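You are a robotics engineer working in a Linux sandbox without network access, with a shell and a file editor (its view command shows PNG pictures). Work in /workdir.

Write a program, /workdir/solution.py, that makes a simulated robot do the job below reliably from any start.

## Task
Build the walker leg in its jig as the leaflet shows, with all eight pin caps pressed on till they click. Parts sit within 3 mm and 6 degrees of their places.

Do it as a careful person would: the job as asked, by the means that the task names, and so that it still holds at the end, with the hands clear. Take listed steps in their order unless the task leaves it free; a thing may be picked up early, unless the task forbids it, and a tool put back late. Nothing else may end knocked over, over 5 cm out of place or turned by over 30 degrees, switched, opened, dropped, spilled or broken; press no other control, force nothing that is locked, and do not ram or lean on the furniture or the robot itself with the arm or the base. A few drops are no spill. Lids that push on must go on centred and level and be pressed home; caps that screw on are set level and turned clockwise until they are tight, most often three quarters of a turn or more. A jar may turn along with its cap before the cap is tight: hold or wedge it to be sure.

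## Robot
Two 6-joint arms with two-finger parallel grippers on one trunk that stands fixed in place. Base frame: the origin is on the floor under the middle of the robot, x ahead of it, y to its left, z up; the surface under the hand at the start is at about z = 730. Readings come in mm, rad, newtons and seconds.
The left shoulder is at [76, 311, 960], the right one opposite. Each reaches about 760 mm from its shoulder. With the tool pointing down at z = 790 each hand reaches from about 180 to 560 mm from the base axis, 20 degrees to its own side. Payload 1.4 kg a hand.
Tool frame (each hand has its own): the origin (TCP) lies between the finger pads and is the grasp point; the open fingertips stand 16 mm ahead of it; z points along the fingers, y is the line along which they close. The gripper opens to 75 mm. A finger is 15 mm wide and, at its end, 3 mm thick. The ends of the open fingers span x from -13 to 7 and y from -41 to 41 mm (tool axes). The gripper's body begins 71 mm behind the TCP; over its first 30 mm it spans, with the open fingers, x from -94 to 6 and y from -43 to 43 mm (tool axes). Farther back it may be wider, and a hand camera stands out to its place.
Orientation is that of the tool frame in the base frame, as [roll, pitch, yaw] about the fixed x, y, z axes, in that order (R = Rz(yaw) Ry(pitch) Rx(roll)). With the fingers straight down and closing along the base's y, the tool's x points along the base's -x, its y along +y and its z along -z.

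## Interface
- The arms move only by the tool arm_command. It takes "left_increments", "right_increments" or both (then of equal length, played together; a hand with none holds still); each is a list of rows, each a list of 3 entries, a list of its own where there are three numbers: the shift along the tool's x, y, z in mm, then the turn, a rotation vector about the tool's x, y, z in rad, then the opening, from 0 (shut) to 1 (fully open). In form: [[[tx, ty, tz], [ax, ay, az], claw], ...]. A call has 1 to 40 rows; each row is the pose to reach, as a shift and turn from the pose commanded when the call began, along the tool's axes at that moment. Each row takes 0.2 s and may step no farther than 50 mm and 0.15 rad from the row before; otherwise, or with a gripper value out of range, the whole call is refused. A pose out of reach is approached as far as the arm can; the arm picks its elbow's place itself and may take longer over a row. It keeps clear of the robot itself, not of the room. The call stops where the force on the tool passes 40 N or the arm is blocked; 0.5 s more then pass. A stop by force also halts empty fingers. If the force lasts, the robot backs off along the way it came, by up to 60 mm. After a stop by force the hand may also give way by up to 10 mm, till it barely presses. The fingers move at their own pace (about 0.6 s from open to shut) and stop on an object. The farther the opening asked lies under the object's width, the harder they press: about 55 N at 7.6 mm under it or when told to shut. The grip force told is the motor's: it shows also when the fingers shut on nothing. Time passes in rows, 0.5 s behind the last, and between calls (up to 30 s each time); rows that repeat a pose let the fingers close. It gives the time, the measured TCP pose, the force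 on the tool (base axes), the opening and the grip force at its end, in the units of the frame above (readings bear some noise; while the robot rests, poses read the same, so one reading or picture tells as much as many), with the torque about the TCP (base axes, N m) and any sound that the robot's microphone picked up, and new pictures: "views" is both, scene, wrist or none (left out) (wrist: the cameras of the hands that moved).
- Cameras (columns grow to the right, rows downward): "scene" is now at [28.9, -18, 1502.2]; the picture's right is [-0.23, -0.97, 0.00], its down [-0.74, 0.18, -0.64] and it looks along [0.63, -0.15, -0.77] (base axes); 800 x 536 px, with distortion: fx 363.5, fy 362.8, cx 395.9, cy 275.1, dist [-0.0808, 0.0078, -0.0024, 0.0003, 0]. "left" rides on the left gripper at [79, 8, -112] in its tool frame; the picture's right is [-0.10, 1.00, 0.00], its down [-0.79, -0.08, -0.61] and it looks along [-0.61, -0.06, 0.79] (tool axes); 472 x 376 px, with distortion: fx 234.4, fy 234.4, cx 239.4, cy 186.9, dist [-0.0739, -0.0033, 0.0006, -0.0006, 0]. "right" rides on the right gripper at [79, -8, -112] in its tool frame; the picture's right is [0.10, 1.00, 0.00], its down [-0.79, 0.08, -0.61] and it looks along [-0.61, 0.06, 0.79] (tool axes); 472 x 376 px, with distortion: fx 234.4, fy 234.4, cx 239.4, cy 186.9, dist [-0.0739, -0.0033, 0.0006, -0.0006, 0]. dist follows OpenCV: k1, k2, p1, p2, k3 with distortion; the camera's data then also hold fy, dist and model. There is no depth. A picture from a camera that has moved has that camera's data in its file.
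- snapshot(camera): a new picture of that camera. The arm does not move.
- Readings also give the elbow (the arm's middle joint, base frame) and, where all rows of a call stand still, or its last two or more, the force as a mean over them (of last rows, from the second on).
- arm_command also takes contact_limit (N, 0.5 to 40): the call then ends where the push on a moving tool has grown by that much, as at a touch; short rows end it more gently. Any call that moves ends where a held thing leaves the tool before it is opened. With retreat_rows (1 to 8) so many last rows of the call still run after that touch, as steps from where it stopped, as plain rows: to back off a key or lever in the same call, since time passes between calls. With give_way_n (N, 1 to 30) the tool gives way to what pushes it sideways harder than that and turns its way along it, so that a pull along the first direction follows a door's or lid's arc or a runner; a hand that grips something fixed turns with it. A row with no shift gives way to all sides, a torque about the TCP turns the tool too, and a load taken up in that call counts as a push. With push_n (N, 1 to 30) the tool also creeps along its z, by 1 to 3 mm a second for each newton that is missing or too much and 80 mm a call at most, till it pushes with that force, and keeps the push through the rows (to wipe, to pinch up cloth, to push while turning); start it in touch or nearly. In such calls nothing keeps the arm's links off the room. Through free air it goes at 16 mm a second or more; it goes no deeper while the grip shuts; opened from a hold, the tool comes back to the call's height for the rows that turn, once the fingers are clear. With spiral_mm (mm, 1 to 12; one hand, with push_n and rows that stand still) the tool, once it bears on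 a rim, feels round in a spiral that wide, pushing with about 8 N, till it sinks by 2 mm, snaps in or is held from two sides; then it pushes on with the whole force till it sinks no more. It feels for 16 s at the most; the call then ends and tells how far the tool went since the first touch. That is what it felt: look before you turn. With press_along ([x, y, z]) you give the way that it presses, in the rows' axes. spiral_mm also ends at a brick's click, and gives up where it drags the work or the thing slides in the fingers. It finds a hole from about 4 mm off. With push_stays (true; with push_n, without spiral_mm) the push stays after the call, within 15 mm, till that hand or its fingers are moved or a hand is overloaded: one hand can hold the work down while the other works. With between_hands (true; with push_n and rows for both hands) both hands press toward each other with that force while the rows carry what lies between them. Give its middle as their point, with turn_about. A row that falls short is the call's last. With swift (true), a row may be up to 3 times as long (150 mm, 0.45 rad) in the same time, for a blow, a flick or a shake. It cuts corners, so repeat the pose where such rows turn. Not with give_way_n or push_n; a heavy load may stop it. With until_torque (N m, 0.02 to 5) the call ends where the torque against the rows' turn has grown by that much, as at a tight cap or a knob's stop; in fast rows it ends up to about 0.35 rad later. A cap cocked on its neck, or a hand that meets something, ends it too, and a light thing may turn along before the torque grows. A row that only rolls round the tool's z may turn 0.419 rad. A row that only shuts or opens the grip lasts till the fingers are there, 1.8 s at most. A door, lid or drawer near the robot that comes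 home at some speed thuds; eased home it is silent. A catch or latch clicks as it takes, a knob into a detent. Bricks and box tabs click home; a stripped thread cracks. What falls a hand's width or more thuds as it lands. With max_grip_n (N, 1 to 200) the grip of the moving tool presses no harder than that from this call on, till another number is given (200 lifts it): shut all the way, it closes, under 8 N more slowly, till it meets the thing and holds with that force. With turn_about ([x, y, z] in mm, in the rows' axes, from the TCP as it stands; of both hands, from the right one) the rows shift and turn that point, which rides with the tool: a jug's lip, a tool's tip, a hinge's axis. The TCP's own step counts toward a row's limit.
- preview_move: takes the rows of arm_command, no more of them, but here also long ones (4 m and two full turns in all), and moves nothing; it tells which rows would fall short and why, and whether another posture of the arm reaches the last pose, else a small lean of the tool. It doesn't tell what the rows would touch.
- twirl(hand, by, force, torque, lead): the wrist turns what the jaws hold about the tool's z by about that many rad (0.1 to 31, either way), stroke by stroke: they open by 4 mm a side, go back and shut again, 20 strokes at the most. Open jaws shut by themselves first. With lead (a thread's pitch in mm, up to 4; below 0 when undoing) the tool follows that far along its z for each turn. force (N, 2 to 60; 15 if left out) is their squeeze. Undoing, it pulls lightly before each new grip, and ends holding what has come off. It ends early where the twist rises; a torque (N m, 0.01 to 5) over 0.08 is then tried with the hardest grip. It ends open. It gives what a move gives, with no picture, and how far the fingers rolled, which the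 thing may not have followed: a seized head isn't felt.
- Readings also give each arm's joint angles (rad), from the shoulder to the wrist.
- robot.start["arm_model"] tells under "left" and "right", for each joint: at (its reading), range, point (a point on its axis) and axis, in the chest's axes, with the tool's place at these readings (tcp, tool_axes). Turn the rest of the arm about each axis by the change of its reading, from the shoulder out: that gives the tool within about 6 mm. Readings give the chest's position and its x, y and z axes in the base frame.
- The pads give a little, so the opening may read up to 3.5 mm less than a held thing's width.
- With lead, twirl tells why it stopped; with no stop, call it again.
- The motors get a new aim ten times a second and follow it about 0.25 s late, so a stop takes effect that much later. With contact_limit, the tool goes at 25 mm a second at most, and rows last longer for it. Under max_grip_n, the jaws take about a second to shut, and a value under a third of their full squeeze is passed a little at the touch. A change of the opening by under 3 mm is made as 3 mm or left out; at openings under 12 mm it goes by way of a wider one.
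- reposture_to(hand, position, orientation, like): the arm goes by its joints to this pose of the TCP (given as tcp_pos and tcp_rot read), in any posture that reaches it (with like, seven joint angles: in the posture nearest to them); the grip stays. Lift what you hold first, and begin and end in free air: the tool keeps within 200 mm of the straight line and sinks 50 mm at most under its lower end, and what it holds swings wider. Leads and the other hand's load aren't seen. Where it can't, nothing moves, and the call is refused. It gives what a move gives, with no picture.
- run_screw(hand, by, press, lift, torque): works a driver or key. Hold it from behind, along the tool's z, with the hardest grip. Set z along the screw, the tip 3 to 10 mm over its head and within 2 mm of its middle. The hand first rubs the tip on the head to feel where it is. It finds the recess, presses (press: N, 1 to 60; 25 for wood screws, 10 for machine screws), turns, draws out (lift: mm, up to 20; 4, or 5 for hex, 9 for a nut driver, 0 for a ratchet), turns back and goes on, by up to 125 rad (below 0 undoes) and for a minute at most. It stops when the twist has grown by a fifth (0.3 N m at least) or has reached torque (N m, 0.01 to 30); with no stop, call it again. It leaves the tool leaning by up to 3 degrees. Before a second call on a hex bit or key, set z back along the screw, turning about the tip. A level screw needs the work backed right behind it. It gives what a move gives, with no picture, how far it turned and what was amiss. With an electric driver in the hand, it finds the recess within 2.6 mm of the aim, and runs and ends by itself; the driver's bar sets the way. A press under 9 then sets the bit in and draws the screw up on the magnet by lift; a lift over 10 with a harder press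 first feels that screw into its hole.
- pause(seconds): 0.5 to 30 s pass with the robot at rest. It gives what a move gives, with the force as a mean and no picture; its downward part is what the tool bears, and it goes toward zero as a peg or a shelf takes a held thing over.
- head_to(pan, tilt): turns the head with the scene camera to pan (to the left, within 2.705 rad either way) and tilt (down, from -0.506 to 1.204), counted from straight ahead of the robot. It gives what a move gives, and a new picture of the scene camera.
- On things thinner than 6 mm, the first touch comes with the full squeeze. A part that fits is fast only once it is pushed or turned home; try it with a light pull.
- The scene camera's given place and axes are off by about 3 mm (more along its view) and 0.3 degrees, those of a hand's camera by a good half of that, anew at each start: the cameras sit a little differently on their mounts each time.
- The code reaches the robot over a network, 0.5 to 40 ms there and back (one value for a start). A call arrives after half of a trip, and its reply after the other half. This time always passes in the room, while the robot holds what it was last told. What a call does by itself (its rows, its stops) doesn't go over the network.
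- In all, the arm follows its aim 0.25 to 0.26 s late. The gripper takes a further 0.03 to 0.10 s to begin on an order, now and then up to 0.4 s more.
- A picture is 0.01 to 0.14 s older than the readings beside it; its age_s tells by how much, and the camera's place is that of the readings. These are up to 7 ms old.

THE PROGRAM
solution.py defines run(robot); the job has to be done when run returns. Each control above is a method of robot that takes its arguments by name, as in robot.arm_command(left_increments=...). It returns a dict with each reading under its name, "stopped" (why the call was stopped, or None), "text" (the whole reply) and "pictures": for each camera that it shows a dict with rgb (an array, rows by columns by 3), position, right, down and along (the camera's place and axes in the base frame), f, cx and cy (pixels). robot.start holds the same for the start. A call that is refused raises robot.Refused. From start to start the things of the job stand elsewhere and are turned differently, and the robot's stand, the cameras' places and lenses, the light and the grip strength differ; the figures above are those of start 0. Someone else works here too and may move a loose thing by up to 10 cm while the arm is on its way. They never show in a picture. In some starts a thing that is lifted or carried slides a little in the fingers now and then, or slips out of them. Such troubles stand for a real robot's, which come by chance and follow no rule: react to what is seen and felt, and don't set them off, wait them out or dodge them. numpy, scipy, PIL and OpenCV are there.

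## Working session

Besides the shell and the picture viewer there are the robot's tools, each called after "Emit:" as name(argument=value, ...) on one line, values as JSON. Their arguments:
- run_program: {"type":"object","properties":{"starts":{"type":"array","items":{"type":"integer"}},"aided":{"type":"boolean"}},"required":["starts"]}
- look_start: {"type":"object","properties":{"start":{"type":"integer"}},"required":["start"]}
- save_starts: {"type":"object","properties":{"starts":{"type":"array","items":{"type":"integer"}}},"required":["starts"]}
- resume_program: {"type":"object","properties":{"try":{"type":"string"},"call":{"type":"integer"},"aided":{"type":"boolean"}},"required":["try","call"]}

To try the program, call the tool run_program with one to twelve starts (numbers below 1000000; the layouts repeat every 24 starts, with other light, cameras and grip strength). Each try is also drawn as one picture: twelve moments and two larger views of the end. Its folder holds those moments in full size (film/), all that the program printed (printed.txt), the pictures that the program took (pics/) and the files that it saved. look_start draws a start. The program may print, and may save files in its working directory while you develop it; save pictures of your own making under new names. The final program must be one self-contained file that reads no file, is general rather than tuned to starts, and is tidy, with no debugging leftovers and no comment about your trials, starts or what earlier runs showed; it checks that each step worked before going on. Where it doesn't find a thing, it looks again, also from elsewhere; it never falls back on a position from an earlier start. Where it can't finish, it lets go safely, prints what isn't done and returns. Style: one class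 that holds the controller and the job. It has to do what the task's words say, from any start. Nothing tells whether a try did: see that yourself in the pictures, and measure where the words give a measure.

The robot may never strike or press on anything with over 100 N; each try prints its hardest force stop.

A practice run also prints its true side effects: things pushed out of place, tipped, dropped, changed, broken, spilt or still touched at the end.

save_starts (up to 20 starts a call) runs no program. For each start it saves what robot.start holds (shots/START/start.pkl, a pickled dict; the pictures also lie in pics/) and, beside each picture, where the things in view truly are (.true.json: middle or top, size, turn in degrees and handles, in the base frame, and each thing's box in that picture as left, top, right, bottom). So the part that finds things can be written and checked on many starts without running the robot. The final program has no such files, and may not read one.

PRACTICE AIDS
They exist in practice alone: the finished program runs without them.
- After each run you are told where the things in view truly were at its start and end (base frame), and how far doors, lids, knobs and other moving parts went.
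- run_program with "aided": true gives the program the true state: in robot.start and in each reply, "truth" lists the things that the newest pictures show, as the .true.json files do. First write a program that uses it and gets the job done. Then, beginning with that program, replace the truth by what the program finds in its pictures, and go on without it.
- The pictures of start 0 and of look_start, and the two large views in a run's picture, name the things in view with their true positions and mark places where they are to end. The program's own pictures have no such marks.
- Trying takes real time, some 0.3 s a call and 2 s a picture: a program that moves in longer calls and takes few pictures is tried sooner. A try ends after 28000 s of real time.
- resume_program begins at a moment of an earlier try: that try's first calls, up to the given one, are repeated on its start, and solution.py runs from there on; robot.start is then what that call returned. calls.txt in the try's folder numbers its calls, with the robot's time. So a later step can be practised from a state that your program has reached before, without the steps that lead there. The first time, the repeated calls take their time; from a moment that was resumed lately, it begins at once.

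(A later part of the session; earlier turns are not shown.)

```bash
cd /workdir && cat src/80_planning* src/90_steps*
```

```text
    # ------------------------------------------------------------ planning

    def open_seats(self, name):
        return [seat for seat in self.seats if seat.name == name and seat.place is None]

    def relief(self, without=None, floor=0.0):
        """The heights of all on the table; what is beside and behind the board, as the leaflet, is taken to be tall."""
        def box(x, y):
            return grid(x, y)[[0, 2, 3, 1]]

        if self.board is None:
            return relief_of([(box((150, 950), (-750, 750)), BOARD + 50)])
        sure = [thing for thing in self.loose if thing.merit > CREDIBLE[thing.name] + 0.1 or thing is without]
        bodies = [(SHAPES['board'], self.board), *self.standing()]
        bodies += [(thing.kind.body, thing.T) for thing in sure if thing is not without]
        patches = [patch for body, T in bodies for patch in patches_of(body, T)]
        parts = np.vstack([apply(thing.T, thing.kind.body.hull) for thing in sure] + [self.board[:3, 3]])
        back = max(patches[0][0][:, 0].max() + 45, parts[:, 0].max() + 18)
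        for side in (1, -1):
            edge = max((side * patches[0][0][:, 1]).max() + 70, (side * parts[:, 1]).max() + 35)
            patches.append((box((150, 950), (side * edge, side * 750)), TABLE + 40))
        patches += [(box((back + rise / 5, 950), (-750, 750)), TABLE + rise + 20) for rise in range(0, 240, 20)]
        return relief_of(patches + [(box((150, 950), (-750, 750)), floor)] * (floor > 0))

    def grasp_costs(self, arm, relief, places, grasps, widths, rise, care=1.0, slack=0.0, press=0.0):
        """For each grasp, its least cost over the places that the part may have, and the number of that place."""
        costs = np.full((len(places), len(grasps)), np.inf)
        for batch in batches(np.argwhere(places[:, 2, :3] @ grasps[:, :3, 2].T < -0.5), 5000):
            T = places[batch[:, 0]] @ grasps[batch[:, 1]]
            cost = posture_cost(arm.side, arm.error, T, rise, care)
            keep = np.isfinite(cost) & (apply(T, [(1, 0, 16)])[:, 0, 2] + slack > TABLE)
            (i, j), T, cost = batch[keep].T, T[keep], cost[keep]
            for bad in self.shunned:
                turned, moved = 3 - (T[:, :3, :3] * bad[:3, :3]).sum((1, 2)), norm(T[:, :3, 3] - bad[:3, 3])
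                cost += 2.5 * np.exp(-turned / 0.3 - (moved / 25) ** 2)
            cost += 3 * trunk_hides((T @ arm.mount)[:, :3, 3] + 13 * Z, T[:, :3, 3])
            costs[i, j] = cost + room_cost(relief, T, widths[j], slack, press)
        return costs.min(0), costs.argmin(0)

    def homes(self, kind):
        """All the poses in the jig's frame that a part of a kind may still be given, and the seat of each."""
        pairs = [(seat.T @ S, seat) for seat in self.open_seats(kind.name) for S in kind.symmetries]
        return np.array([T for T, _ in pairs]), [seat for _, seat in pairs]

    def goal_costs(self, arm, relief, kind, grasps, widths):
        """For each grasp, the least cost of seating a part with it, and the number of the home for that."""
        places = shifted(self.jig @ self.homes(kind)[0], SOLE_PROUD * Z * (kind.name == 'sole'))
        costs, k = self.grasp_costs(arm, relief, places, grasps, widths, 45, 1.5, 3.0 if arm.held else 0.0)
        lean = np.arccos(np.clip(-(places[k] @ grasps)[:, 2, 2], -1, 1))
        return costs + (np.maximum(lean - STEEPEST_FIT, 0) / 0.1) ** 2, k

    def spots(self, relief, kind):
        """Poses on the board, in several turns, round which there is room for a part."""
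        p = grid(np.arange(260, 620, 20), np.arange(-340, 341, 20), [BOARD])
        free = self.bare & (np.abs(at(relief.sharp, relief_pixels(CELLS)) - BOARD) < 0.5)
        distances = cv2.distanceTransform(np.uint8(free), cv2.DIST_L2, 3)
        room = CELL * at(distances, (p[:, 1::-1] - CELLS[0, 0, ::-1]) / CELL)
        p = p[room > min(kind.radius + (30 if kind.name == 'cap' else 10), room.max() - 6)]
        return pose(p[::len(p) // 30 + 1, None], about(2, HEADINGS)).reshape(-1, 4, 4)

    def route(self, kind, holds, relief, direct=True):
        """Chooses among the holds (arm, grasps, widths, costs) and says where the part goes next, or gives None.

        The plan holds the arm, the number of the grasp, and either a seat and the part's pose in the jig's frame
        or no seat and the pose in which the part is laid down to be gripped anew.
        """
        best, detour = Record(cost=np.inf), REGRASP_COST * (1 + self.regrasps)
        homes, seats = self.homes(kind)
        for arm, grasps, widths, costs in holds if direct else ():
            cost, k = self.goal_costs(arm, relief, kind, grasps, widths)
            i = (cost + costs).argmin()
            if cost[i] + costs[i] < best.cost:
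                best = Record(cost=cost[i] + costs[i], arm=arm, index=i, place=homes[k[i]], seat=seats[k[i]])
        if best.cost < detour + min(hold[3].min() for hold in holds):
            return best
        spots = self.spots(relief, kind)
        finals = [(arm, kind.costs + self.goal_costs(arm, relief, kind, kind.grasps, kind.widths)[0])
                  for arm in self.arms]
        symmetries = kind.symmetries[:1] if kind.name == 'cap' else kind.symmetries

        def at_spots(arm, attitude, grasps, widths, costs, slack=0.0):
            """The cheapest grasp at each spot, and its cost."""
            costs = costs + room_cost(FLAT, attitude @ grasps, widths, slack)
            few = cheapest_of_each_turn(grasps, costs)
            if not len(few):
                return np.zeros(len(spots), int), np.full(len(spots), np.inf)
            cost = posture_cost(arm.side, arm.error, spots[:, None] @ (attitude @ grasps[few]), 45) + costs[few]
            return few[cost.argmin(1)], cost.min(1)

        onward = {}
        for release, rest, penalty in kind.lays:
            key = rest.tobytes()
            if key not in onward:
                ahead = np.min([at_spots(arm, rest @ S, kind.grasps, kind.widths, costs)[1]
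                                for arm, costs in finals for S in symmetries], 0)
                onward[key] = np.minimum(ahead, 30 + 10 * (rest[2, 2] < 0.5) + norm(spots[:, :2, 3] - [380, 0]) / 50)
            for arm, grasps, widths, costs in holds:
                raised, slack = shifted(release, 1.5 * Z), 3.0 if arm.held else 0.0
                index, cost = at_spots(arm, raised, grasps, widths, costs, slack)
                cost += onward[key] + penalty + detour
                for j in np.argsort(cost)[:40]:
                    if cost[j] >= best.cost:
                        break
                    if np.isfinite(room_cost(relief, spots[j] @ raised @ grasps[index[j]], widths[index[j]], slack)):
                        best = Record(cost=cost[j], arm=arm, index=index[j], seat=None,
                                      place=spots[j] @ raised, rest=spots[j] @ rest)
        return best if best.cost < np.inf else None

    def plan_pick(self, thing):
        """The route for a loose part, with the tool's pose on it and the width between the fingers."""
        kind, relief, best = thing.kind, self.relief(thing), None
        for makeshift in (False, True):
            if best and best.cost < 22:
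                break
            grasps, widths, costs = makeshifts(kind) if makeshift else (kind.grasps, kind.widths, kind.costs)
            places, holds, tools = thing.T @ kind.symmetries, [], {}
            for arm in self.arms:
                cost, place = self.grasp_costs(arm, relief, places, grasps, widths, 40, press=3.0 * makeshift)
                k = np.flatnonzero(np.isfinite(cost))
                if len(k):
                    price = cost[k] + costs[k] + 4 * makeshift + 0.7 * (arm is not self.busy)
                    holds.append((arm, grasps[k], widths[k], price))
                    tools[arm.name] = places[place[k]] @ grasps[k], widths[k]
            plan = self.route(kind, holds, relief, not makeshift) if holds else None
            if plan and not (best and best.cost < plan.cost):
                best, plan.makeshift = plan, makeshift
                plan.tool, plan.width = (a[plan.index] for a in tools[plan.arm.name])
                tight = cramped(relief, plan.tool, plan.width + AMPLE_PLAY)
                plan.opening = plan.width + (TIGHT_PLAY if tight else AMPLE_PLAY)
        return best

    def plan_touch(self, arms, stations):
        """How the shut fingertips best reach all stations (point, relief): cost, arm and tool pose about the point."""
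        R = tool_turn(*grid(HEADINGS, (-0.15, 0, 0.2, 0.4, 0.6, 0.75), (-0.5, -0.2, 0, 0.2, 0.5)).T)
        tips = np.outer(1.25 - 5.75 * np.clip(5 * R[:, 2, 0], -1, 1), X) + 16 * Z
        hands, shut = pose(R=R) @ pose(-tips), np.full(len(R), 4 - TIGHT_PLAY)
        costs = np.array([sum(self.grasp_costs(arm, relief, pose(point)[None], hands, shut, 40, 2.0)[0]
                              for point, relief in stations) for arm in arms])
        i, j = np.unravel_index(costs.argmin(), costs.shape)
        return Record(cost=costs[i, j], arm=arms[i], hand=hands[j])

    def shifts(self, thing, relief):
        """Shifts over free ground after which a part could be taken, the best first."""
        kind, options = thing.kind, []
        grasps, widths, costs = (a[::7] for a in makeshifts(kind))
        points = apply(thing.T, kind.body.points[::3])
        ceiling = TABLE if points[:, 2].min() < TABLE + 4 and np.abs(thing.T[2, :3]).max() > 0.99 else BOARD
        rests = kind.rests + [kind.rests[0] @ S for S in kind.symmetries]
        rest = max((rest[:3, :3] for rest in rests), key=lambda R: R[2] @ thing.T[2, :3])
        level = rot(np.cross(thing.T[:3, :3] @ rest[2], Z)) @ thing.T[:3, :3]
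        for shift in grid((-70, -35, -14, 0, 14, 24), (-110, -50, -14, 0, 14, 50, 110), [0]):
            T = shifted(resting(kind.body, level), (*(thing.xy + shift[:2]), 0))
            outline = apply(T, kind.body.hull)[:, :2]
            on_board = beyond(self.board, BOARD_SIZE, T[:2, 3]).max() < -8
            beside = (beyond(self.board, BOARD_SIZE, outline).max(1).min() > 3
                      and outline[:, 0].min() > self.board[0, 3] - BOARD_SIZE[1] / 2)
            swept = points + np.linspace(0.5, 1, 8)[:, None, None] * shift
            if norm(shift) and (on_board or beside) and at(relief.sharp, relief_pixels(swept)).max() < ceiling + 1:
                places = shifted(T, (BOARD if on_board else TABLE) * Z) @ kind.symmetries
                cost = min((self.grasp_costs(arm, relief, places, grasps, widths, 40, press=3.0)[0] + costs).min()
                           for arm in self.arms)
                options.append((cost + abs(norm(shift) - 45) / 30, shift))
        return [shift for cost, shift in sorted(options, key=lambda option: option[0]) if cost < np.inf]

    def plan_shove(self, thing):
        """A touch, with a start and an end, by which the fingertips push a part to where it can be taken; or None."""
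        before, after = self.relief(), self.relief(thing)
        centre, points = apply(thing.T, [thing.kind.centre])[0], apply(thing.T, thing.kind.body.points)
        for shift in self.shifts(thing, after):
            way = unit(shift)
            band = points[np.abs((points - centre) @ np.cross(Z, way)) < 6]
            rear = centre + way * ((band - centre) @ way).min()
            rear[2] = max(band[(band - rear) @ way < 6, 2].min(), at(after.near, relief_pixels(rear + shift))) + 3
            for start in (rear - 10 * way, rear - 18 * way):
                touch = self.plan_touch(self.arms, [(start, before), (rear + shift, after)])
                if touch.cost < np.inf:
                    touch.start, touch.end, touch.shift = start, rear + shift, shift
                    return touch

    # ------------------------------------------------------------ handling

    def bear(self, arm, grip, steps, point=(0, 0, 0)):
        """Takes what sits at grip in the hand through steps of (its pose, the force it exerts at its point, rows)."""
        aims = [(self.steer(arm, T @ inv(grip), force, apply(T, [point])[0]), rows) for T, force, rows in steps]
        try:
            if not self.play(arm, aims, pressing=True):
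                self.play(arm, aims[-1:], pressing=True)
        except Setback:  # a stop against the work does no harm, and what came of it is looked at next
            self.log('STOP in bear')
            self.play(arm, [(arm.q, 2)])

    def confirm_hold(self, arm):
        """Gives the part up as fallen if the fingers no longer have it."""
        held = arm.held
        if abs(arm.width - held.width + 1) > 4.5 if held.firm else arm.width < 2:
            self.log('width %.1f of %.1f' % (arm.width, held.width))
            self.suspect(held.kind, self.carried(arm))
            self.release(arm)
            raise Setback('the %s is not in the fingers as it should be' % held.kind.name)

    def follow(self, arm, thing, spread):
        """Finds a part anew as the hand comes down on it."""
        view = self.look(arm)
        found = refind(view, thing, spread, self.screens(thing), 0.7)
        self.log('  refind %.2f' % found.merit, gap(thing.T, found.T), view, None, 'near')
        if found.merit > CREDIBLE[thing.name] - 0.1:
            thing.T = found.T
        elif not trunk_hides(view.T[:3, 3], thing.T[:3, 3]):
            self.lift(arm, 30)
            raise Setback('the %s is not where it was' % thing.name)

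    def shove(self, thing):
        """Shifts a part along the ground with the shut fingertips."""
        plan = self.plan_shove(thing)
        if plan is None:
            return
        arm, tip, planned = plan.arm, inv(plan.hand), thing.T
        self.log('SHOVE %s %s by %s %s' % (thing.name, thing.xy.round(), plan.shift, arm.name))
        self.use(arm)
        arm.claw = 1.0
        self.hover(arm, shifted(plan.hand, plan.start), 40)
        for spread, height, claw in ((5, 25, 1.0), (2, 0, 0.0)):
            self.follow(arm, thing, spread)
            arm.claw, error = claw, gap(planned, thing.T)[:3]
            self.lower(arm, shifted(plan.hand, plan.start + error), height)
        rows = int(norm(plan.end - plan.start) / 5) + 3
        self.bear(arm, tip, [(pose(plan.end + error), 1.5 * unit(plan.shift), rows)])
        self.log('  shoved', gap(pose(plan.end + error), self.tool(arm) @ tip))
        self.loose = [other for other in self.loose if other is not thing]
        self.expect(thing.kind, shifted(thing.T, plan.shift))
        self.upset.add(thing.name)
        self.lift(arm, 50)

    def pick(self, thing):
        """Takes a loose part in the fingers; one that cannot be taken where it lies is pushed elsewhere first."""
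        failures, thing.evidence, thing.looks = self.failures_at(thing.xy), 0.0, 0
        plan = self.plan_pick(thing) if failures % 4 < 3 else None
        if plan is None:
            self.shunned.append(thing.T)
            if failures:
                self.shove(thing)
            raise Setback('there is no way to take the %s' % thing.name)
< truncated lines 244-261 >
...eside the %s' % thing.name)
            self.lower(arm, thing.T @ inner, 0)
        if plan.makeshift:  # the fingertips stay on the ground while they close, to get as much of the part as they can
            self.bear(arm, inv(inner), [(thing.T, -2.5 * Z, 4)], inner[:3, 3])
        grip = inv(self.tool(arm)) @ thing.T
        grip[1, 3] = inv(inner)[1, 3]
        self.set_opening(arm, 0, 6)
        self.loose = [other for other in self.loose if other is not thing]
        seen = inv(nudged(arm.mount, arm.error[MOUNT])) @ grip
        arm.held = Record(kind=thing.kind, seen=seen, anchor=seen, width=plan.width, firm=not plan.makeshift,
                          score=0.65, failures=0)
        self.confirm_hold(arm)
        self.shunned.pop()
        self.lift(arm, 40)
        self.confirm_hold(arm)
        view = self.look(arm)
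        score = self.check_grip(arm, view, first=True)
        self.log('  grip %.2f w %.1f' % (score, arm.width), gap(grip, self.grip(arm)), view, arm, 'grip')
        if score > 0.5 and arm.held.firm:  # the part is midway between the fingers, which tells how the camera sits
            middle = apply(arm.held.seen @ inner, [PAD])
            self.learn(arm, lambda error, _: apply(nudged(arm.mount, error[MOUNT]), middle)[:, 1], np.array([[0.25]]))

    def release(self, arm):
        """Takes the load off the part, opens the fingers and lifts them clear."""
        held, arm.held = arm.held, None
        self.play(arm, [(arm.q, 2)])
        self.set_opening(arm, max(held.width, arm.width) + TIGHT_PLAY + 1, 5)
        self.lift(arm, 50)

    def lay_down(self, arm, plan):
        """Sets the held part down on the board and lets go."""
        kind = arm.held.kind
        self.hover(arm, plan.place @ inv(self.grip(arm)), 28)
        self.check_grip(arm, self.look(arm))
        for height in (10, -3):
            self.lower(arm, plan.place @ inv(self.grip(arm)), height)
        self.regrasps += 1
        self.expect(kind, plan.rest)
        self.release(arm)

    def deliver(self, arm):
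        """Takes the held part to its seat, or to where it can be gripped better."""
        held = arm.held
        for seat in self.seats:
            seat.unsure = False
        hold = arm, inv(self.grip(arm))[None], np.array([held.width]), np.zeros(1)
        direct = held.firm and held.failures < (2 if held.kind.name == 'cap' else 3)
        plan = self.route(held.kind, [hold], self.relief(), direct)
        if plan is None:
            self.put_aside(arm)
        elif plan.seat is None:
            self.log('LAY %s cost %.1f' % (plan.place[:3, 3].round(), plan.cost))
            self.lay_down(arm, plan)
        else:
            self.log('SEAT %s cost %.1f lean %.0f' % (plan.place[:2, 3].round(), plan.cost, np.degrees(np.arccos(min(1, -(plan.place @ inv(self.grip(arm)))[2, 2])))))
            self.insert(arm, plan.seat, plan.place)

    def put_aside(self, arm):
        """Sets the held part down, however it is held, on the nearest free spot."""
        kind, T = arm.held.kind, self.carried(arm)
        spots = self.spots(self.relief(), kind)
        places = spots @ resting(kind.body, T[:3, :3])
        place = places[np.minimum(posture_cost(arm.side, arm.error, places @ inv(self.grip(arm)), 45), 1e3).argmin()]
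        self.upset.add(kind.name)
        self.log('ASIDE %s' % place[:3, 3].round())
        self.lay_down(arm, Record(place=shifted(place, 1.5 * Z), rest=place))

    # ------------------------------------------------------------ fitting

    def line_up(self, arm, first):
        """Brings the held part to just over a pose in the jig's frame, by sight of both."""
        for _ in range(2):
            self.hover(arm, self.jig @ first @ inv(self.grip(arm)), 26)
            for height in (13, 5):
                self.lower(arm, self.jig @ first @ inv(self.grip(arm)), height)
                self.confirm_hold(arm)
                view = self.look(arm)
                seen = self.sight_jig(arm, view) or self.sight_jig(arm, view, search=True)
                self.check_grip(arm, view)
                self.log('  hover %d %s grip %.2f' % (height, view.jig, view.grip), gap(self.jig @ first, self.carried(arm)))
                if not seen and view.matched < 0.3:
                    break
            else:
                return
            self.log('', None, view, arm, 'nojig')
            self.lift(arm, 30)
            self.regain_jig(arm)
        self.shunned.append(self.jig @ first @ inv(self.grip(arm)))
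        raise Setback('the jig cannot be seen from over the seat')

    def insert(self, arm, seat, place):
        """Puts the held part into a seat, where it is to have a pose in the jig's frame."""
        held, entry = arm.held, ENTRIES[seat.name]
        firsts = np.array([first_touch(place, entry.depth, way) for way in entry.ways])
        k = (np.minimum(posture_cost(arm.side, arm.error, self.jig @ firsts @ inv(self.grip(arm)), 40), 50)
             + [2 * seat.tried.count(i) for i in range(len(firsts))]).argmin()
        seat.tried.append(k)
        seat.aimed, seat.unsure, self.heard = place, True, ''
        self.line_up(arm, firsts[k])
        way, first, home = entry.ways[k], self.jig @ firsts[k], self.jig @ place
        if way is STRAIGHT:
            steps = [(shifted(first, -2 * Z), 0 * Z, 3), (shifted(first, -2 * Z), -1.5 * Z, 2)]
            steps += [(shifted(first, -4 * Z), d - 2 * Z, 2) for d in (X, Y, -X, -Y)] + [(home, -3 * Z, 3)]
        else:
            side, down = home[:3, :3] @ way.toward, shifted(first, -3 * Z)
            within, home = shifted(first, 3.5 * side - 3.5 * Z), shifted(home, max(entry.depth - 9, 0) * Z)
            steps = [(down, 0 * Z, 3), (down, -1.5 * Z, 2), (within, 2.5 * side - 1.5 * Z, 5),
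                     (within, 2.5 * side - 1.5 * Z, 1), (home, 1.5 * side - 3 * Z, 5)]
        steps += [(home, -entry.push * Z, 3), (home, -entry.push * Z, 1), (home, -2 * Z, 3)]
        self.bear(arm, self.grip(arm), steps, way.low)
        self.jig_doubt = self.jig_doubt + [0.5, 0.5, 1e-5]
        self.confirm_hold(arm)
        view = self.look(arm)
        self.sight_jig(arm, view)
        self.check_grip(arm, view)
        off = gap(self.jig @ place, self.carried(arm))
        self.log('  pushed way %d %s grip %.2f' % (k, view.jig, view.grip), off, view, arm, 'in')
        tilt = 0.13 if seat.name in ('cap', 'sole') else 0.05
        sunk = off[2] < entry.home and norm(off[:2]) < 3.5 and norm(off[3:5]) < tilt
        if seat.name == 'cap' and (sunk or 'snap' in self.heard):
            sunk = self.click(arm, self.grip(arm), self.carried(arm)) or sunk
        if not sunk:
            held.failures += 1
            self.shunned.append(home @ inv(self.grip(arm)))
            self.lift(arm, entry.depth + 20)
            raise Setback('the %s did not go in' % seat.name)
        self.release(arm)

    def click(self, arm, grip, T):
        """Presses what sits at grip in the hand, and is now at T, down harder and harder until a cap clicks."""
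        for force in CLICK_FORCES:
            if 'snap' not in self.heard:
                self.bear(arm, grip, [(T, -force * Z, 7), (T, -force * Z, 2), (T, -2 * Z, 5)])
                self.log('  press %d heard %s' % (force, self.heard), gap(T, self.tool(arm) @ grip))
        return 'snap' in self.heard

    def poke(self, arm, point, force):
        """Presses down on a point with the tips of the shut fingers; with no force given, until a cap clicks."""
        touch = self.plan_touch([arm], [(point + 6 * Z, self.relief())])
        if touch.cost == np.inf:
            return
        arm.claw, T, tip = 0.0, pose(point), inv(touch.hand)
        self.hover(arm, T @ inv(tip), 22)
        jig = self.jig
        self.sight_jig(arm, self.look(arm))
        T = self.jig @ inv(jig) @ T
        for height in (12, 5):
            self.lower(arm, T @ inv(tip), height)
        self.bear(arm, tip, [(T, -1 * Z, 4), (T, -(force or 4) * Z, 5), (T, -(force or 4) * Z, 2), (T, -2 * Z, 3)])
        self.log('  poked', gap(T, self.tool(arm) @ tip))
        if not force:
            self.click(arm, tip, T)
        self.lift(arm, 50)
        self.set_opening(arm, OPEN, 4)

    def judge(self, view, name, place):
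        """Fits a part at its seat; the find tells whether it sits as it should."""
        body, home = SHAPES[name], self.jig @ place
        others = [(other, self.jig @ T) for other, T in self.built if T is not place]
        starts = [home, shifted(home, 5 * Z)] + [shifted(home, 10 * Z)] * (ENTRIES[name].depth > 10)
        prior = belief((2, 2, 4), 0.01 if name == 'cap' else 0.05)
        fits = [fit(view, [(body, np.eye(4))], T, prior, (4, 3) + FINE, others) for T in starts]
        found = max(fits, key=lambda f: f.score + 0.04 * (f is fits[0]))
        off, colours = gap(home, found.T), tints(view.rgb[silhouette(view, [(body, found.T)], -1) & view.free])
        self.log('  judge %s %s n%d %s like %.2f' % (name, ' '.join('%.2f' % f.score for f in fits), found.count, view.jig, likeness(colours, name).sum() / (len(colours) + 1)), off, view, None, 'judge')
        coloured = likeness(colours, name).sum() > (0.6 if name == 'cap' else 0.12) * len(colours)
        found.there = found.score > max(CREDIBLE[name], 0.4) and norm(off[:2]) < 5 and coloured
        corners_off = norm(apply(found.T, body.hull) - apply(home, body.hull)).max()
        found.seated = found.there and norm(off[:3]) < 2.8 and corners_off < 3.8
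        return found

    def secure(self, seat):
        """Checks a part that was let go at its seat, and presses it home if it needs that."""
        arm, place = self.busy, seat.aimed
        kind, cap, views = self.kinds[seat.name], seat.name == 'cap', []
        for attempt in range(4):
            if cap and 'snap' in self.heard:
                break
            if attempt < 2:
                views.append(self.look(arm))
                self.sight_jig(arm, views[-1])
            else:
                views.append(self.look_at((self.jig @ place)[:2, 3], 215, views) or views[-1])
            found = self.judge(views[-1], seat.name, place)
            if found.seated and attempt >= {'cap': 3, 'sole': 1}.get(seat.name, 0):
                self.unheard += cap
                break
            if attempt % 2 == 0 and (found.there or seat.name == 'sole'):
                top = (2, -13, 16) if seat.name == 'sole' else kind.centre * [1, 1, 2]
                self.poke(self.busy, apply(found.T if found.there else self.jig @ place, [top])[0], None if cap else 6)
        else:
            seat.unsure = False
            self.suspect(kind, found.T)
            if found.there:
                self.expect(kind, found.T)
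            self.audits.add(0)  # what the part rests on may have moved
            raise Setback('the %s does not sit right' % seat.name)
        seat.place, seat.unsure, self.heard, self.regrasps = place, False, '', 0
        self.log('DONE %s' % seat.name)

    def audit(self):
        """Looks whether the blocks, the sole and the links are still in place; opens the seat of one that is not."""
        for seat in self.seats:
            seat.checked = seat.place is None or seat.name == 'cap'
        views = []
        while len(views) < 4 and (doubted := [seat for seat in self.seats if not seat.checked]):
            view = self.look_at(np.mean([(self.jig @ seat.place)[:2, 3] for seat in doubted], 0), 240, views)
            if view is None:
                return
            if view.matched < 0.3:
                self.regain_jig(self.busy)
            views.append(view)
            for seat in doubted:
                found = self.judge(view, seat.name, seat.place)
                seat.checked = found.there and found.count > 25 and norm(gap(self.jig @ seat.place, found.T)[:3]) < 3.5
        for seat in self.seats:
            if not seat.checked:
                seat.place, seat.unsure = None, True
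                self.log('AUDIT %s' % seat.name)
                self.secure(seat)

    # ------------------------------------------------------------ the job

    def recover(self):
        """After a setback: gets the working hand clear and finds out whether it still has its part."""
        arm = self.busy
        try:
            if arm and arm.held:
                self.set_opening(arm, 0)
                self.confirm_hold(arm)
            if arm and self.tool(arm)[2, 3] < BOARD + 60:
                self.lift(arm, 45)
        except (Setback, self.robot.Refused):
            pass

    def step(self, name):
        """One step toward filling a seat of a kind."""
        held = self.busy and self.busy.held
        if self.jig is None:
            self.survey()
        elif held:
            (self.deliver if held.kind.name == name else self.put_aside)(self.busy)
        elif unsure := [seat for seat in self.seats if seat.unsure]:
            self.secure(unsure[0])
        else:
            thing = self.find(name)
            if name == 'cap' and ('cap' in self.upset or abs(thing.T[2, 3] - BOARD) > 3):
                self.examine(thing)
            self.pick(thing)

    def build(self):
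        """Fills the seats in the leaflet's order, with a check before the links, before the caps and at the end."""
        most = 0
        while self.patience > 0 and self.regrasps < 9:
            filled = next((i for i, seat in enumerate(self.seats) if seat.place is None), len(self.seats))
            if len(self.built) > most:
                most, self.patience = len(self.built), PATIENCE
            try:
                if due := {count for count in self.audits if count <= filled}:
                    self.audit()
                    self.audits -= due
                elif filled < len(self.seats):
                    self.step(self.seats[filled].name)
                else:
                    return
            except (Setback, self.robot.Refused, ValueError) as setback:  # the last: a plan had nothing to go on
                self.log('SETBACK %s' % setback)
                print('Setback: %s.' % setback)
                self.patience -= 1
                self.recover()

    def finish(self):
        """Sets down whatever is still held, takes the hands away and tells what is not done."""
        for arm in self.arms:
            for action in (self.put_aside, self.put_aside, self.release, self.park, self.park):
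                try:
                    if arm.held or action == self.park:
                        action(arm)
                except (Setback, self.robot.Refused, ValueError):
                    self.recover()
        missing = [seat.name for seat in self.seats if seat.place is None] + ['the click of a cap'] * self.unheard
        print('Not done: %s.' % ', '.join(missing) if missing else 'The leg is built and all eight caps clicked.')


def run(robot):
    """Does the job."""
    builder = LegBuilder(robot)
    builder.build()
    builder.finish()
```

```bash
cd /workdir && cat src/70_seeing*
```

```text
    # ------------------------------------------------------------ seeing the jig

    def look(self, arm):
        """A picture from a hand's camera, with the camera's true pose."""
        reply = self.robot.snapshot(camera=arm.name)
        self.heard += str(reply.get('heard') or '')
        view = make_view(reply['pictures'][arm.name])
        view.T = self.camera(arm)
        mask_hand(view, self.tool(arm), arm.width, 2 if arm.held else 4)
        return view

    @property
    def built(self):
        """The jig and the parts in it, each a (shape, pose in the jig's frame)."""
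        parts = [(SHAPES[seat.name], seat.place) for seat in self.seats if seat.place is not None]
        return [(SHAPES['jig'], np.eye(4))] + parts

    def standing(self):
        """The jig and the parts in it, each a (shape, pose in the base frame)."""
        return [(body, self.jig @ T) for body, T in self.built]

    def screens(self, thing):
        """What may hide a loose part."""
        return self.standing() + [(SHAPES['board'], self.board)] * int(thing.T[2, 3] < BOARD - 2.5)

    def survey(self):
        """Parks the arms and finds the board, the jig and leads to the loose parts with the head camera."""
        for arm in self.arms:
            self.park(arm)
        for pan, tilt in ((0.0, 1.05), (0.25, 0.95), (-0.25, 1.15)):
            view = make_view(self.robot.head_to(pan=pan, tilt=tilt)['pictures']['scene'])
            board = find_board(view)
            jig = None if board is None else find_jig(view, board, self.built)
            if jig is not None:
                break
        else:
            raise Setback('the jig was not found')
        if self.jig is None:
            self.jig, self.board, self.rough_board = jig, board, board
        elif norm(gap(self.jig, jig) * [1, 1, 1, 150, 150, 150]) > 8:
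            self.log('JIG MOVED', gap(self.jig, jig))
            self.jig, self.jig_doubt = jig, np.array([25, 25, 4e-4])
        self.note_bare(view)
        cells = window(board, board[:2, 3], BOARD_SIZE / 2 + 130)
        self.leads = find_leads(view, cells, board, self.standing(), self.wanted())
        self.leads = [lead for lead in self.leads if not self.explained(lead, self.loose)]
        self.log('survey ' + ' '.join('%s%s%.2f' % (lead.name, lead.xy.round(), lead.score) for lead in self.leads if lead.score > 0.3))

    def learn(self, arm, miss, noise):
        """Corrects the arm's errors and the jig's pose by a measurement, miss(errors, jig), if it is likely enough."""
        def jig(state):
            return nudged(self.jig, np.r_[state[30:32], 0, 0, 0, state[32]])

        state = before = np.r_[arm.error, 0, 0, 0]
        doubt = np.diag(np.r_[np.zeros(30), self.jig_doubt])
        doubt[:30, :30] = arm.doubt
        for _ in range(3):
            r, *others = (miss(s[:30], jig(s)) for s in (state, *(state + 1e-5 * np.eye(33))))
            J = (np.array(others) - r).T / 1e-5
            S = J @ doubt @ J.T + noise
            gain = doubt @ J.T @ np.linalg.inv(S)
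            r = r + J @ (before - state)
            state = before - gain @ r
        self.chi = r @ np.linalg.solve(S, r)  # DEBUG
        if r @ np.linalg.solve(S, r) > 16 + 4 * len(r):
            return False
        doubt -= gain @ S @ gain.T
        arm.error, arm.doubt, self.jig, self.jig_doubt = state[:30], doubt[:30, :30], jig(state), np.diag(doubt)[30:]
        return True

    def sight_jig(self, arm, view, search=False):
        """Finds the jig in a hand camera's picture; learns the arm's errors from it, and how the jig has shifted."""
        others = [(arm.held.kind.body, self.carried(arm))] if arm.held else []
        if search:
            starts = [slide(view, self.built, self.jig @ pose(R=about(2, a)), 40)[0]
                      for a in np.radians([-6, -3, 0, 3, 6])]
            found = best_fit(fit(view, self.built, T, belief(15, 0.1), (9, 9) + COARSE, others)
                             for T in starts + [self.jig])
        else:
            found = fit(view, self.built, self.jig, belief(3, 0.015), (5, 4) + FINE, others)
        view.matched = found.score if found.count >= 40 else 1.0
        view.jig = 'jig %.2f n%d' % (found.score, found.count)  # DEBUG
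        if found.score < 0.3 or found.count < 40:
            return False
        seen = inv(view.T) @ found.T
        noise = 1.5 * np.linalg.inv(found.info)
        learnt = self.learn(arm, lambda error, jig: gap(jig, self.camera(arm, error) @ seen), noise)
        view.jig += ' chi%.0f' % self.chi  # DEBUG
        view.T = self.camera(arm)
        return learnt

    def regain_jig(self, arm):
        """Looks for the jig where it may have been pushed to: from above it, and then with the head."""
        for _ in range(2):
            self.jig_doubt = self.jig_doubt + [100, 100, 2e-3]
            T, cost = self.vantages(arm, apply(self.jig, [(0, 0, 15)])[0], 280)
            self.travel(arm, T[cost.argmin()])
            view = self.look(arm)
            if self.sight_jig(arm, view, search=True):
                self.log('regained ' + view.jig)
                return
            self.survey()
        raise Setback('the jig is lost')

    def vantages(self, arm, target, far):
        """Tool poses, with costs, from which the hand's camera has a point in clear view from so far or farther."""
        *turns, extra = grid(HEADINGS, np.linspace(-0.4, 0.8, 7), (-0.4, -0.2, 0, 0.2, 0.4), (0, 45, 100)).T
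        R = tool_turn(*turns)
        T = pose(target - R @ arm.mount[:3, 3] - (far + extra)[:, None] * (R @ SIGHT), R)
        cost = posture_cost(arm.side, arm.error, T, 0, 0.3) + ((np.arccos(-R[:, 2] @ SIGHT) - 0.45) / 0.35) ** 2
        cost += np.maximum(40 - trunk_gap(T), 0) / 10 + extra / 25 + 5 * trunk_hides((T @ arm.mount)[:, :3, 3], target)
        return T, np.where(np.min(hand_room(self.relief(floor=BOARD + 20), T, OPEN), 0) > 22, cost, np.inf)

    def use(self, arm):
        """Makes an arm the one that works: the other goes out of the way, and its own errors are learnt."""
        if self.busy not in (None, arm):
            self.park(self.busy)
        self.busy = arm
        if not arm.calibrated:
            self.calibrate(arm)

    def calibrate(self, arm):
        """Looks at the jig from far, then in postures that differ as much as may be."""
        centre, arm.claw, sightings = apply(self.jig, [(0, 0, 15)])[0], 1.0, 0
        T, cost = self.vantages(arm, centre, 310)
        poses = [T[cost.argmin()]]
        T, cost = self.vantages(arm, centre, 235)
        T = T[cost < cost.min() + 2.2]
        q = joints_for(arm.side, T, arm.error, TYPICAL_LOAD) * [1, 1, 1, 1, 1.3, 0.45]
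        chosen = [norm(q - q.mean(0)).argmin()]
        for _ in range(6):
            chosen.append(norm(q[:, None] - q[chosen]).min(1).argmax())
        for T in poses + [T[i] for i in chosen[:1] + sorted(chosen[1:], key=lambda i: q[i, 5])]:
            self.travel(arm, T)
            view = self.look(arm)
            sightings += self.sight_jig(arm, view, search=True)
            self.note_bare(view)
            self.log('cal %s %d %s' % (arm.name, sightings, view.jig))
        arm.calibrated = sightings > 3
        if not arm.calibrated:
            arm.error, arm.doubt = ERROR_MEAN.copy(), np.diag(ERROR_SPREAD ** 2)
            self.survey()
            raise Setback('the jig was not seen')

    def check_grip(self, arm, view, first=False):
        """Finds how the part sits in the fingers, and whether it has slid since the first look."""
        held, axes = arm.held, self.tool(arm)[:3, :3]
        body, T, cap = [(held.kind.body, np.eye(4))], view.T @ held.anchor, held.kind.name == 'cap' and held.firm
        if first or not cap:
            prior = belief((1, 2, 1), (0.01, 0.02, 0.02), axes)
        else:
            prior = belief((0.3, 0.3, 0.6), 0.01, T[:3, :3])
        found = fit(view, body, T, prior, (5, 4) * first + FINE, self.standing(), self.carried(arm))
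        if found.score < 0.85 * held.score:
            if held.firm:
                turns, spread = np.outer((-0.15, 0.15), Y), (0.02, 0.2, 0.02)
            else:
                turns, spread = 0.3 * np.vstack([np.eye(3), -np.eye(3)]), 0.2
            prior = belief((0.4, 0.4, 4), 0.01, T[:3, :3]) if cap else belief((5, 2, 4), spread, axes)
            pad = self.tool(arm) @ pose(PAD)
            starts = [shifted(T, d * Z) for d in (0, -4, 3)]
            if not cap:
                starts += [pad @ pose(R=rot(turn)) @ inv(pad) @ T for turn in turns]
                starts += [shifted(T, d * axes[:, 0]) for d in (-5, 5)]
            slid = best_fit(fit(view, body, T, prior, COARSE[2 * cap:], self.standing(), start) for start in starts)
            self.log('  slid? %.2f -> %.2f' % (found.score, slid.score), gap(self.grip(arm), inv(self.tool(arm)) @ slid.T))
            if slid.score > found.score + 0.1:
                found, first = slid, True
        view.grip = found.score  # DEBUG
        held.seen = inv(view.T) @ found.T
        if first:
            held.anchor, held.score = held.seen, max(found.score, 0.65)
        return found.score

    # ------------------------------------------------------------ finding parts

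    def wanted(self):
        return [name for name in self.kinds if self.open_seats(name)]

    def note_bare(self, view):
        """Notes where a picture shows the board to be empty."""
        tint, shown, _ = from_above(view, CELLS, BOARD)
        self.bare[shown] = cv2.blur(np.float32(greenness(tint)), (3, 3))[shown] > 0.4

    def expect(self, kind, T):
        """Notes a loose part that is known to have been left in a pose."""
        self.loose.append(Record(kind=kind, name=kind.name, T=T, xy=apply(T, [kind.centre])[0, :2],
                                 merit=0.9, fresh=False, looks=0, evidence=0.15))

    def suspect(self, kind, T):
        """Notes that a part has strayed, and may lie any way up near a pose."""
        self.leads.append(Record(name=kind.name, xy=apply(T, [kind.centre])[0, :2], score=URGENT))
        self.upset.add(kind.name)

    def explained(self, lead, things):
        """Whether a lead points to one of the things."""
        return any(thing.name == lead.name and norm(thing.xy - lead.xy) < 10 + 0.3 * thing.kind.radius
                   for thing in things)

    def look_at(self, xy, far, unlike=()):
        """A picture of a place on the table from close by, unlike earlier views; None if no hand gets there."""
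        options = []
        for arm in self.arms:
            T, cost = self.vantages(arm, np.r_[xy, BOARD + 5], far)
            cost += 0.4 * np.abs(joints_for(arm.side, T, arm.error, TYPICAL_LOAD) - arm.q).max(1) * (arm is self.busy)
            cost += 1.5 * (arm is not self.busy) - arm.side * np.clip(xy[1] / 60, -2, 2)
            for view in unlike:
                cost += 4 * np.exp(-norm(T[:, :3, :3] @ SIGHT - unit(np.r_[xy, BOARD] - view.T[:3, 3])) ** 2 / 0.25)
            options.append((cost.min(), arm, T[cost.argmin()]))
        cost, arm, T = min(options, key=lambda option: option[0])
        if cost == np.inf:
            return None
        self.use(arm)
        arm.claw = 1.0
        self.travel(arm, T)
        view = self.look(arm)
        self.sight_jig(arm, view)
        return view

    def inspect(self, target, unlike, thorough):
        """Looks closely at a thing or a lead and takes stock there."""
        self.leads = [lead for lead in self.leads if lead is not target]
        view = self.look_at(target.xy, 205, unlike)
        if view is None:
            self.loose = [thing for thing in self.loose if thing is not target]
        else:
            self.take_stock(view, target, thorough)
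        return view

    def examine(self, cap):
        """Settles from several sides how a cap lies that may have fallen over, for one view can deceive."""
        kind, views, fits = cap.kind, [], []
        level = apply(cap.T, kind.body.hull)[:, 2].min()
        for _ in range(3):
            view = self.look_at(cap.xy, 175, views)
            if view is None:
                return
            guesses = [Record(kind=kind, name='cap', T=shifted(resting(kind.body, R), (*cap.xy, level)))
                       for R in CAP_ATTITUDES]
            views.append(view)
            fits.append([refind(view, guess, 4, self.screens(guess), 0.7) for guess in guesses])
            self.log('', None, view, None, 'cap')
        merits = np.array([[found.merit for found in row] for row in fits])
        k = (merits.mean(0) + 0.03 * (np.arange(len(CAP_ATTITUDES)) == 0)).argmax()
        cap.T = fits[merits[:, k].argmax()][k].T
        self.log('examine %d up %s lying %s holes %s' % (k, merits[:, 0].round(2), merits[:, 1 + merits.mean(0)[1:].argmax()].round(2), np.round([reversed_cap(view, row[k].T) for view, row in zip(views, fits)], 2)))
        if sum(reversed_cap(view, row[k].T) * row[k].merit for view, row in zip(views, fits)) > 0:
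            cap.T = cap.T @ pose(12 * Z, about(0, np.pi))
        if cap.T[2, 2] < 0.9:
            self.upset.add('cap')

    def take_stock(self, view, target, thorough):
        """Makes out the parts about a target, if thorough also on the jig, and forgets those that are not there."""
        standing = self.standing()
        prior = belief((5, 5, 1), (0.002, 0.002, 0.008))
        found = fit(view, [(SHAPES['board'], np.eye(4))], self.rough_board, prior, COARSE, standing)
        self.board = levelled(found.T, BOARD) if found.score > 0.3 else self.rough_board
        platforms = [(self.board, BOARD_SIZE, BOARD, TABLE), (self.jig, JIG_SIZE, BOARD + JIG_TOP, BOARD)]
        self.note_bare(view)

        def in_view(item):
            ring = np.c_[circle(*item.xy, 0.7 * self.kinds[item.name].radius + 6, 8), np.full(8, BOARD + 7)]
            return norm(item.xy - target.xy) < 110 and at(view.free, project(view, ring)).all()

        finds = [refind(view, thing, 4, self.screens(thing))
                 for thing in self.loose if in_view(thing) or thing is target]
        finds = [thing for thing in finds if thing.merit > CREDIBLE[thing.name] + 0.1]
        leads = find_leads(view, window(self.board, target.xy, 190), self.board, standing[thorough:], self.wanted())
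        leads = [lead for lead in leads
                 if lead.score > 0.25 and norm(lead.xy - target.xy) < 110 and not self.explained(lead, finds)]
        if not any(lead.name == target.name and norm(lead.xy - target.xy) < 8 for lead in leads):
            leads.append(target)
        for lead in leads:
            kind = self.kinds[lead.name]
            usual = lead.name in ('hip', 'knee', 'foot') and lead.name not in self.upset
            finds += identify(view, kind, lead.xy, kind.rests[:1] if usual else kind.rests, platforms, standing)[:1]
        self.log('stock %s %s %s: ' % (target.name, target.xy.round(), view.jig) + ' '.join('%s%s%.2f/%d' % (t.name, t.xy.round(), t.merit, np.degrees(np.arccos(min(t.T[2, 2], 1)))) for t in finds if t.merit > 0.3))
        for thing in finds:
            thing.fresh = norm(thing.xy - target.xy) < 50
            earlier = [old for old in self.loose if old.name == thing.name and norm(old.xy - thing.xy) < 25]
            thing.looks = thing.fresh + max((old.looks for old in earlier), default=0)
            before = max((old.evidence for old in earlier if alike(old, thing)), default=0)
            thing.evidence = thing.merit - CREDIBLE[thing.name] + before
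        finds = [thing for thing in finds if thing.merit > CREDIBLE[thing.name]]
        finds += [thing for thing in self.loose if not in_view(thing) and thing is not target]
        self.loose = []
        for thing in sorted(finds, key=lambda thing: {'cap': 0.45, 'sole': 0.2}.get(thing.name, 0) - thing.merit):
            if not any(overlap(thing, other) for other in self.loose):
                self.loose.append(thing)
        self.leads = [lead for lead in self.leads if not self.explained(lead, self.loose)
                      and not (in_view(lead) and norm(lead.xy - target.xy) < 60)]
        self.log('', None, view, None, 'stock')

    def failures_at(self, xy):
        return sum(norm(T[:2, 3] - xy) < 40 for T in self.shunned)

    def promise(self, item):
        """How likely a thing or a lead is to yield the wanted part with little trouble."""
        if hasattr(item, 'merit'):
            worth = item.merit + 0.15 * item.fresh - 0.12 * item.looks * (item.evidence < CONVINCING)
        else:
            worth = 0.65 * item.score
        handy = 0.08 * np.tanh(self.busy.side * item.xy[1] / 80) if self.busy else 0
        return worth - 0.1 * min(self.failures_at(item.xy), 4) + handy

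    def find(self, name):
        """A loose part of a kind, just seen from close by.

        Looks at the places that are known, then searches with the head camera, then all over the board with the hands.
        """
        for thing in self.loose:
            thing.fresh = False
        for stage, least in (('known', 0.2), ('head', 0.0), ('sweep', -np.inf)):
            if stage == 'head':
                self.survey()
                self.upset.add(name)
            if stage == 'sweep':
                places = apply(self.board, grid(np.linspace(-360, 360, 7), (-150, 0, 150), [0]))
                places = np.vstack([apply(self.jig, grid((-100, 0, 100), [0], [0])), places])
                self.leads += [Record(name=name, xy=p[:2], score=0.2) for p in places]
            view = None
            for _ in range(70):
                candidates = [item for item in self.loose + self.leads if item.name == name]
                best = max(candidates, key=self.promise, default=None)
                fresh = getattr(best, 'fresh', False)
                if fresh and (best.evidence >= CONVINCING or best.looks > 5):
                    return best
                if best is None or self.promise(best) < least:
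                    break
                view = self.inspect(best, [view] if fresh and view else [], stage == 'sweep')
        self.patience -= 4
        for seat in self.seats:  # the part may be in a seat where it was not made out
            seat.unsure = seat.place is None and seat.aimed is not None
        raise Setback('no %s was found' % name)
```

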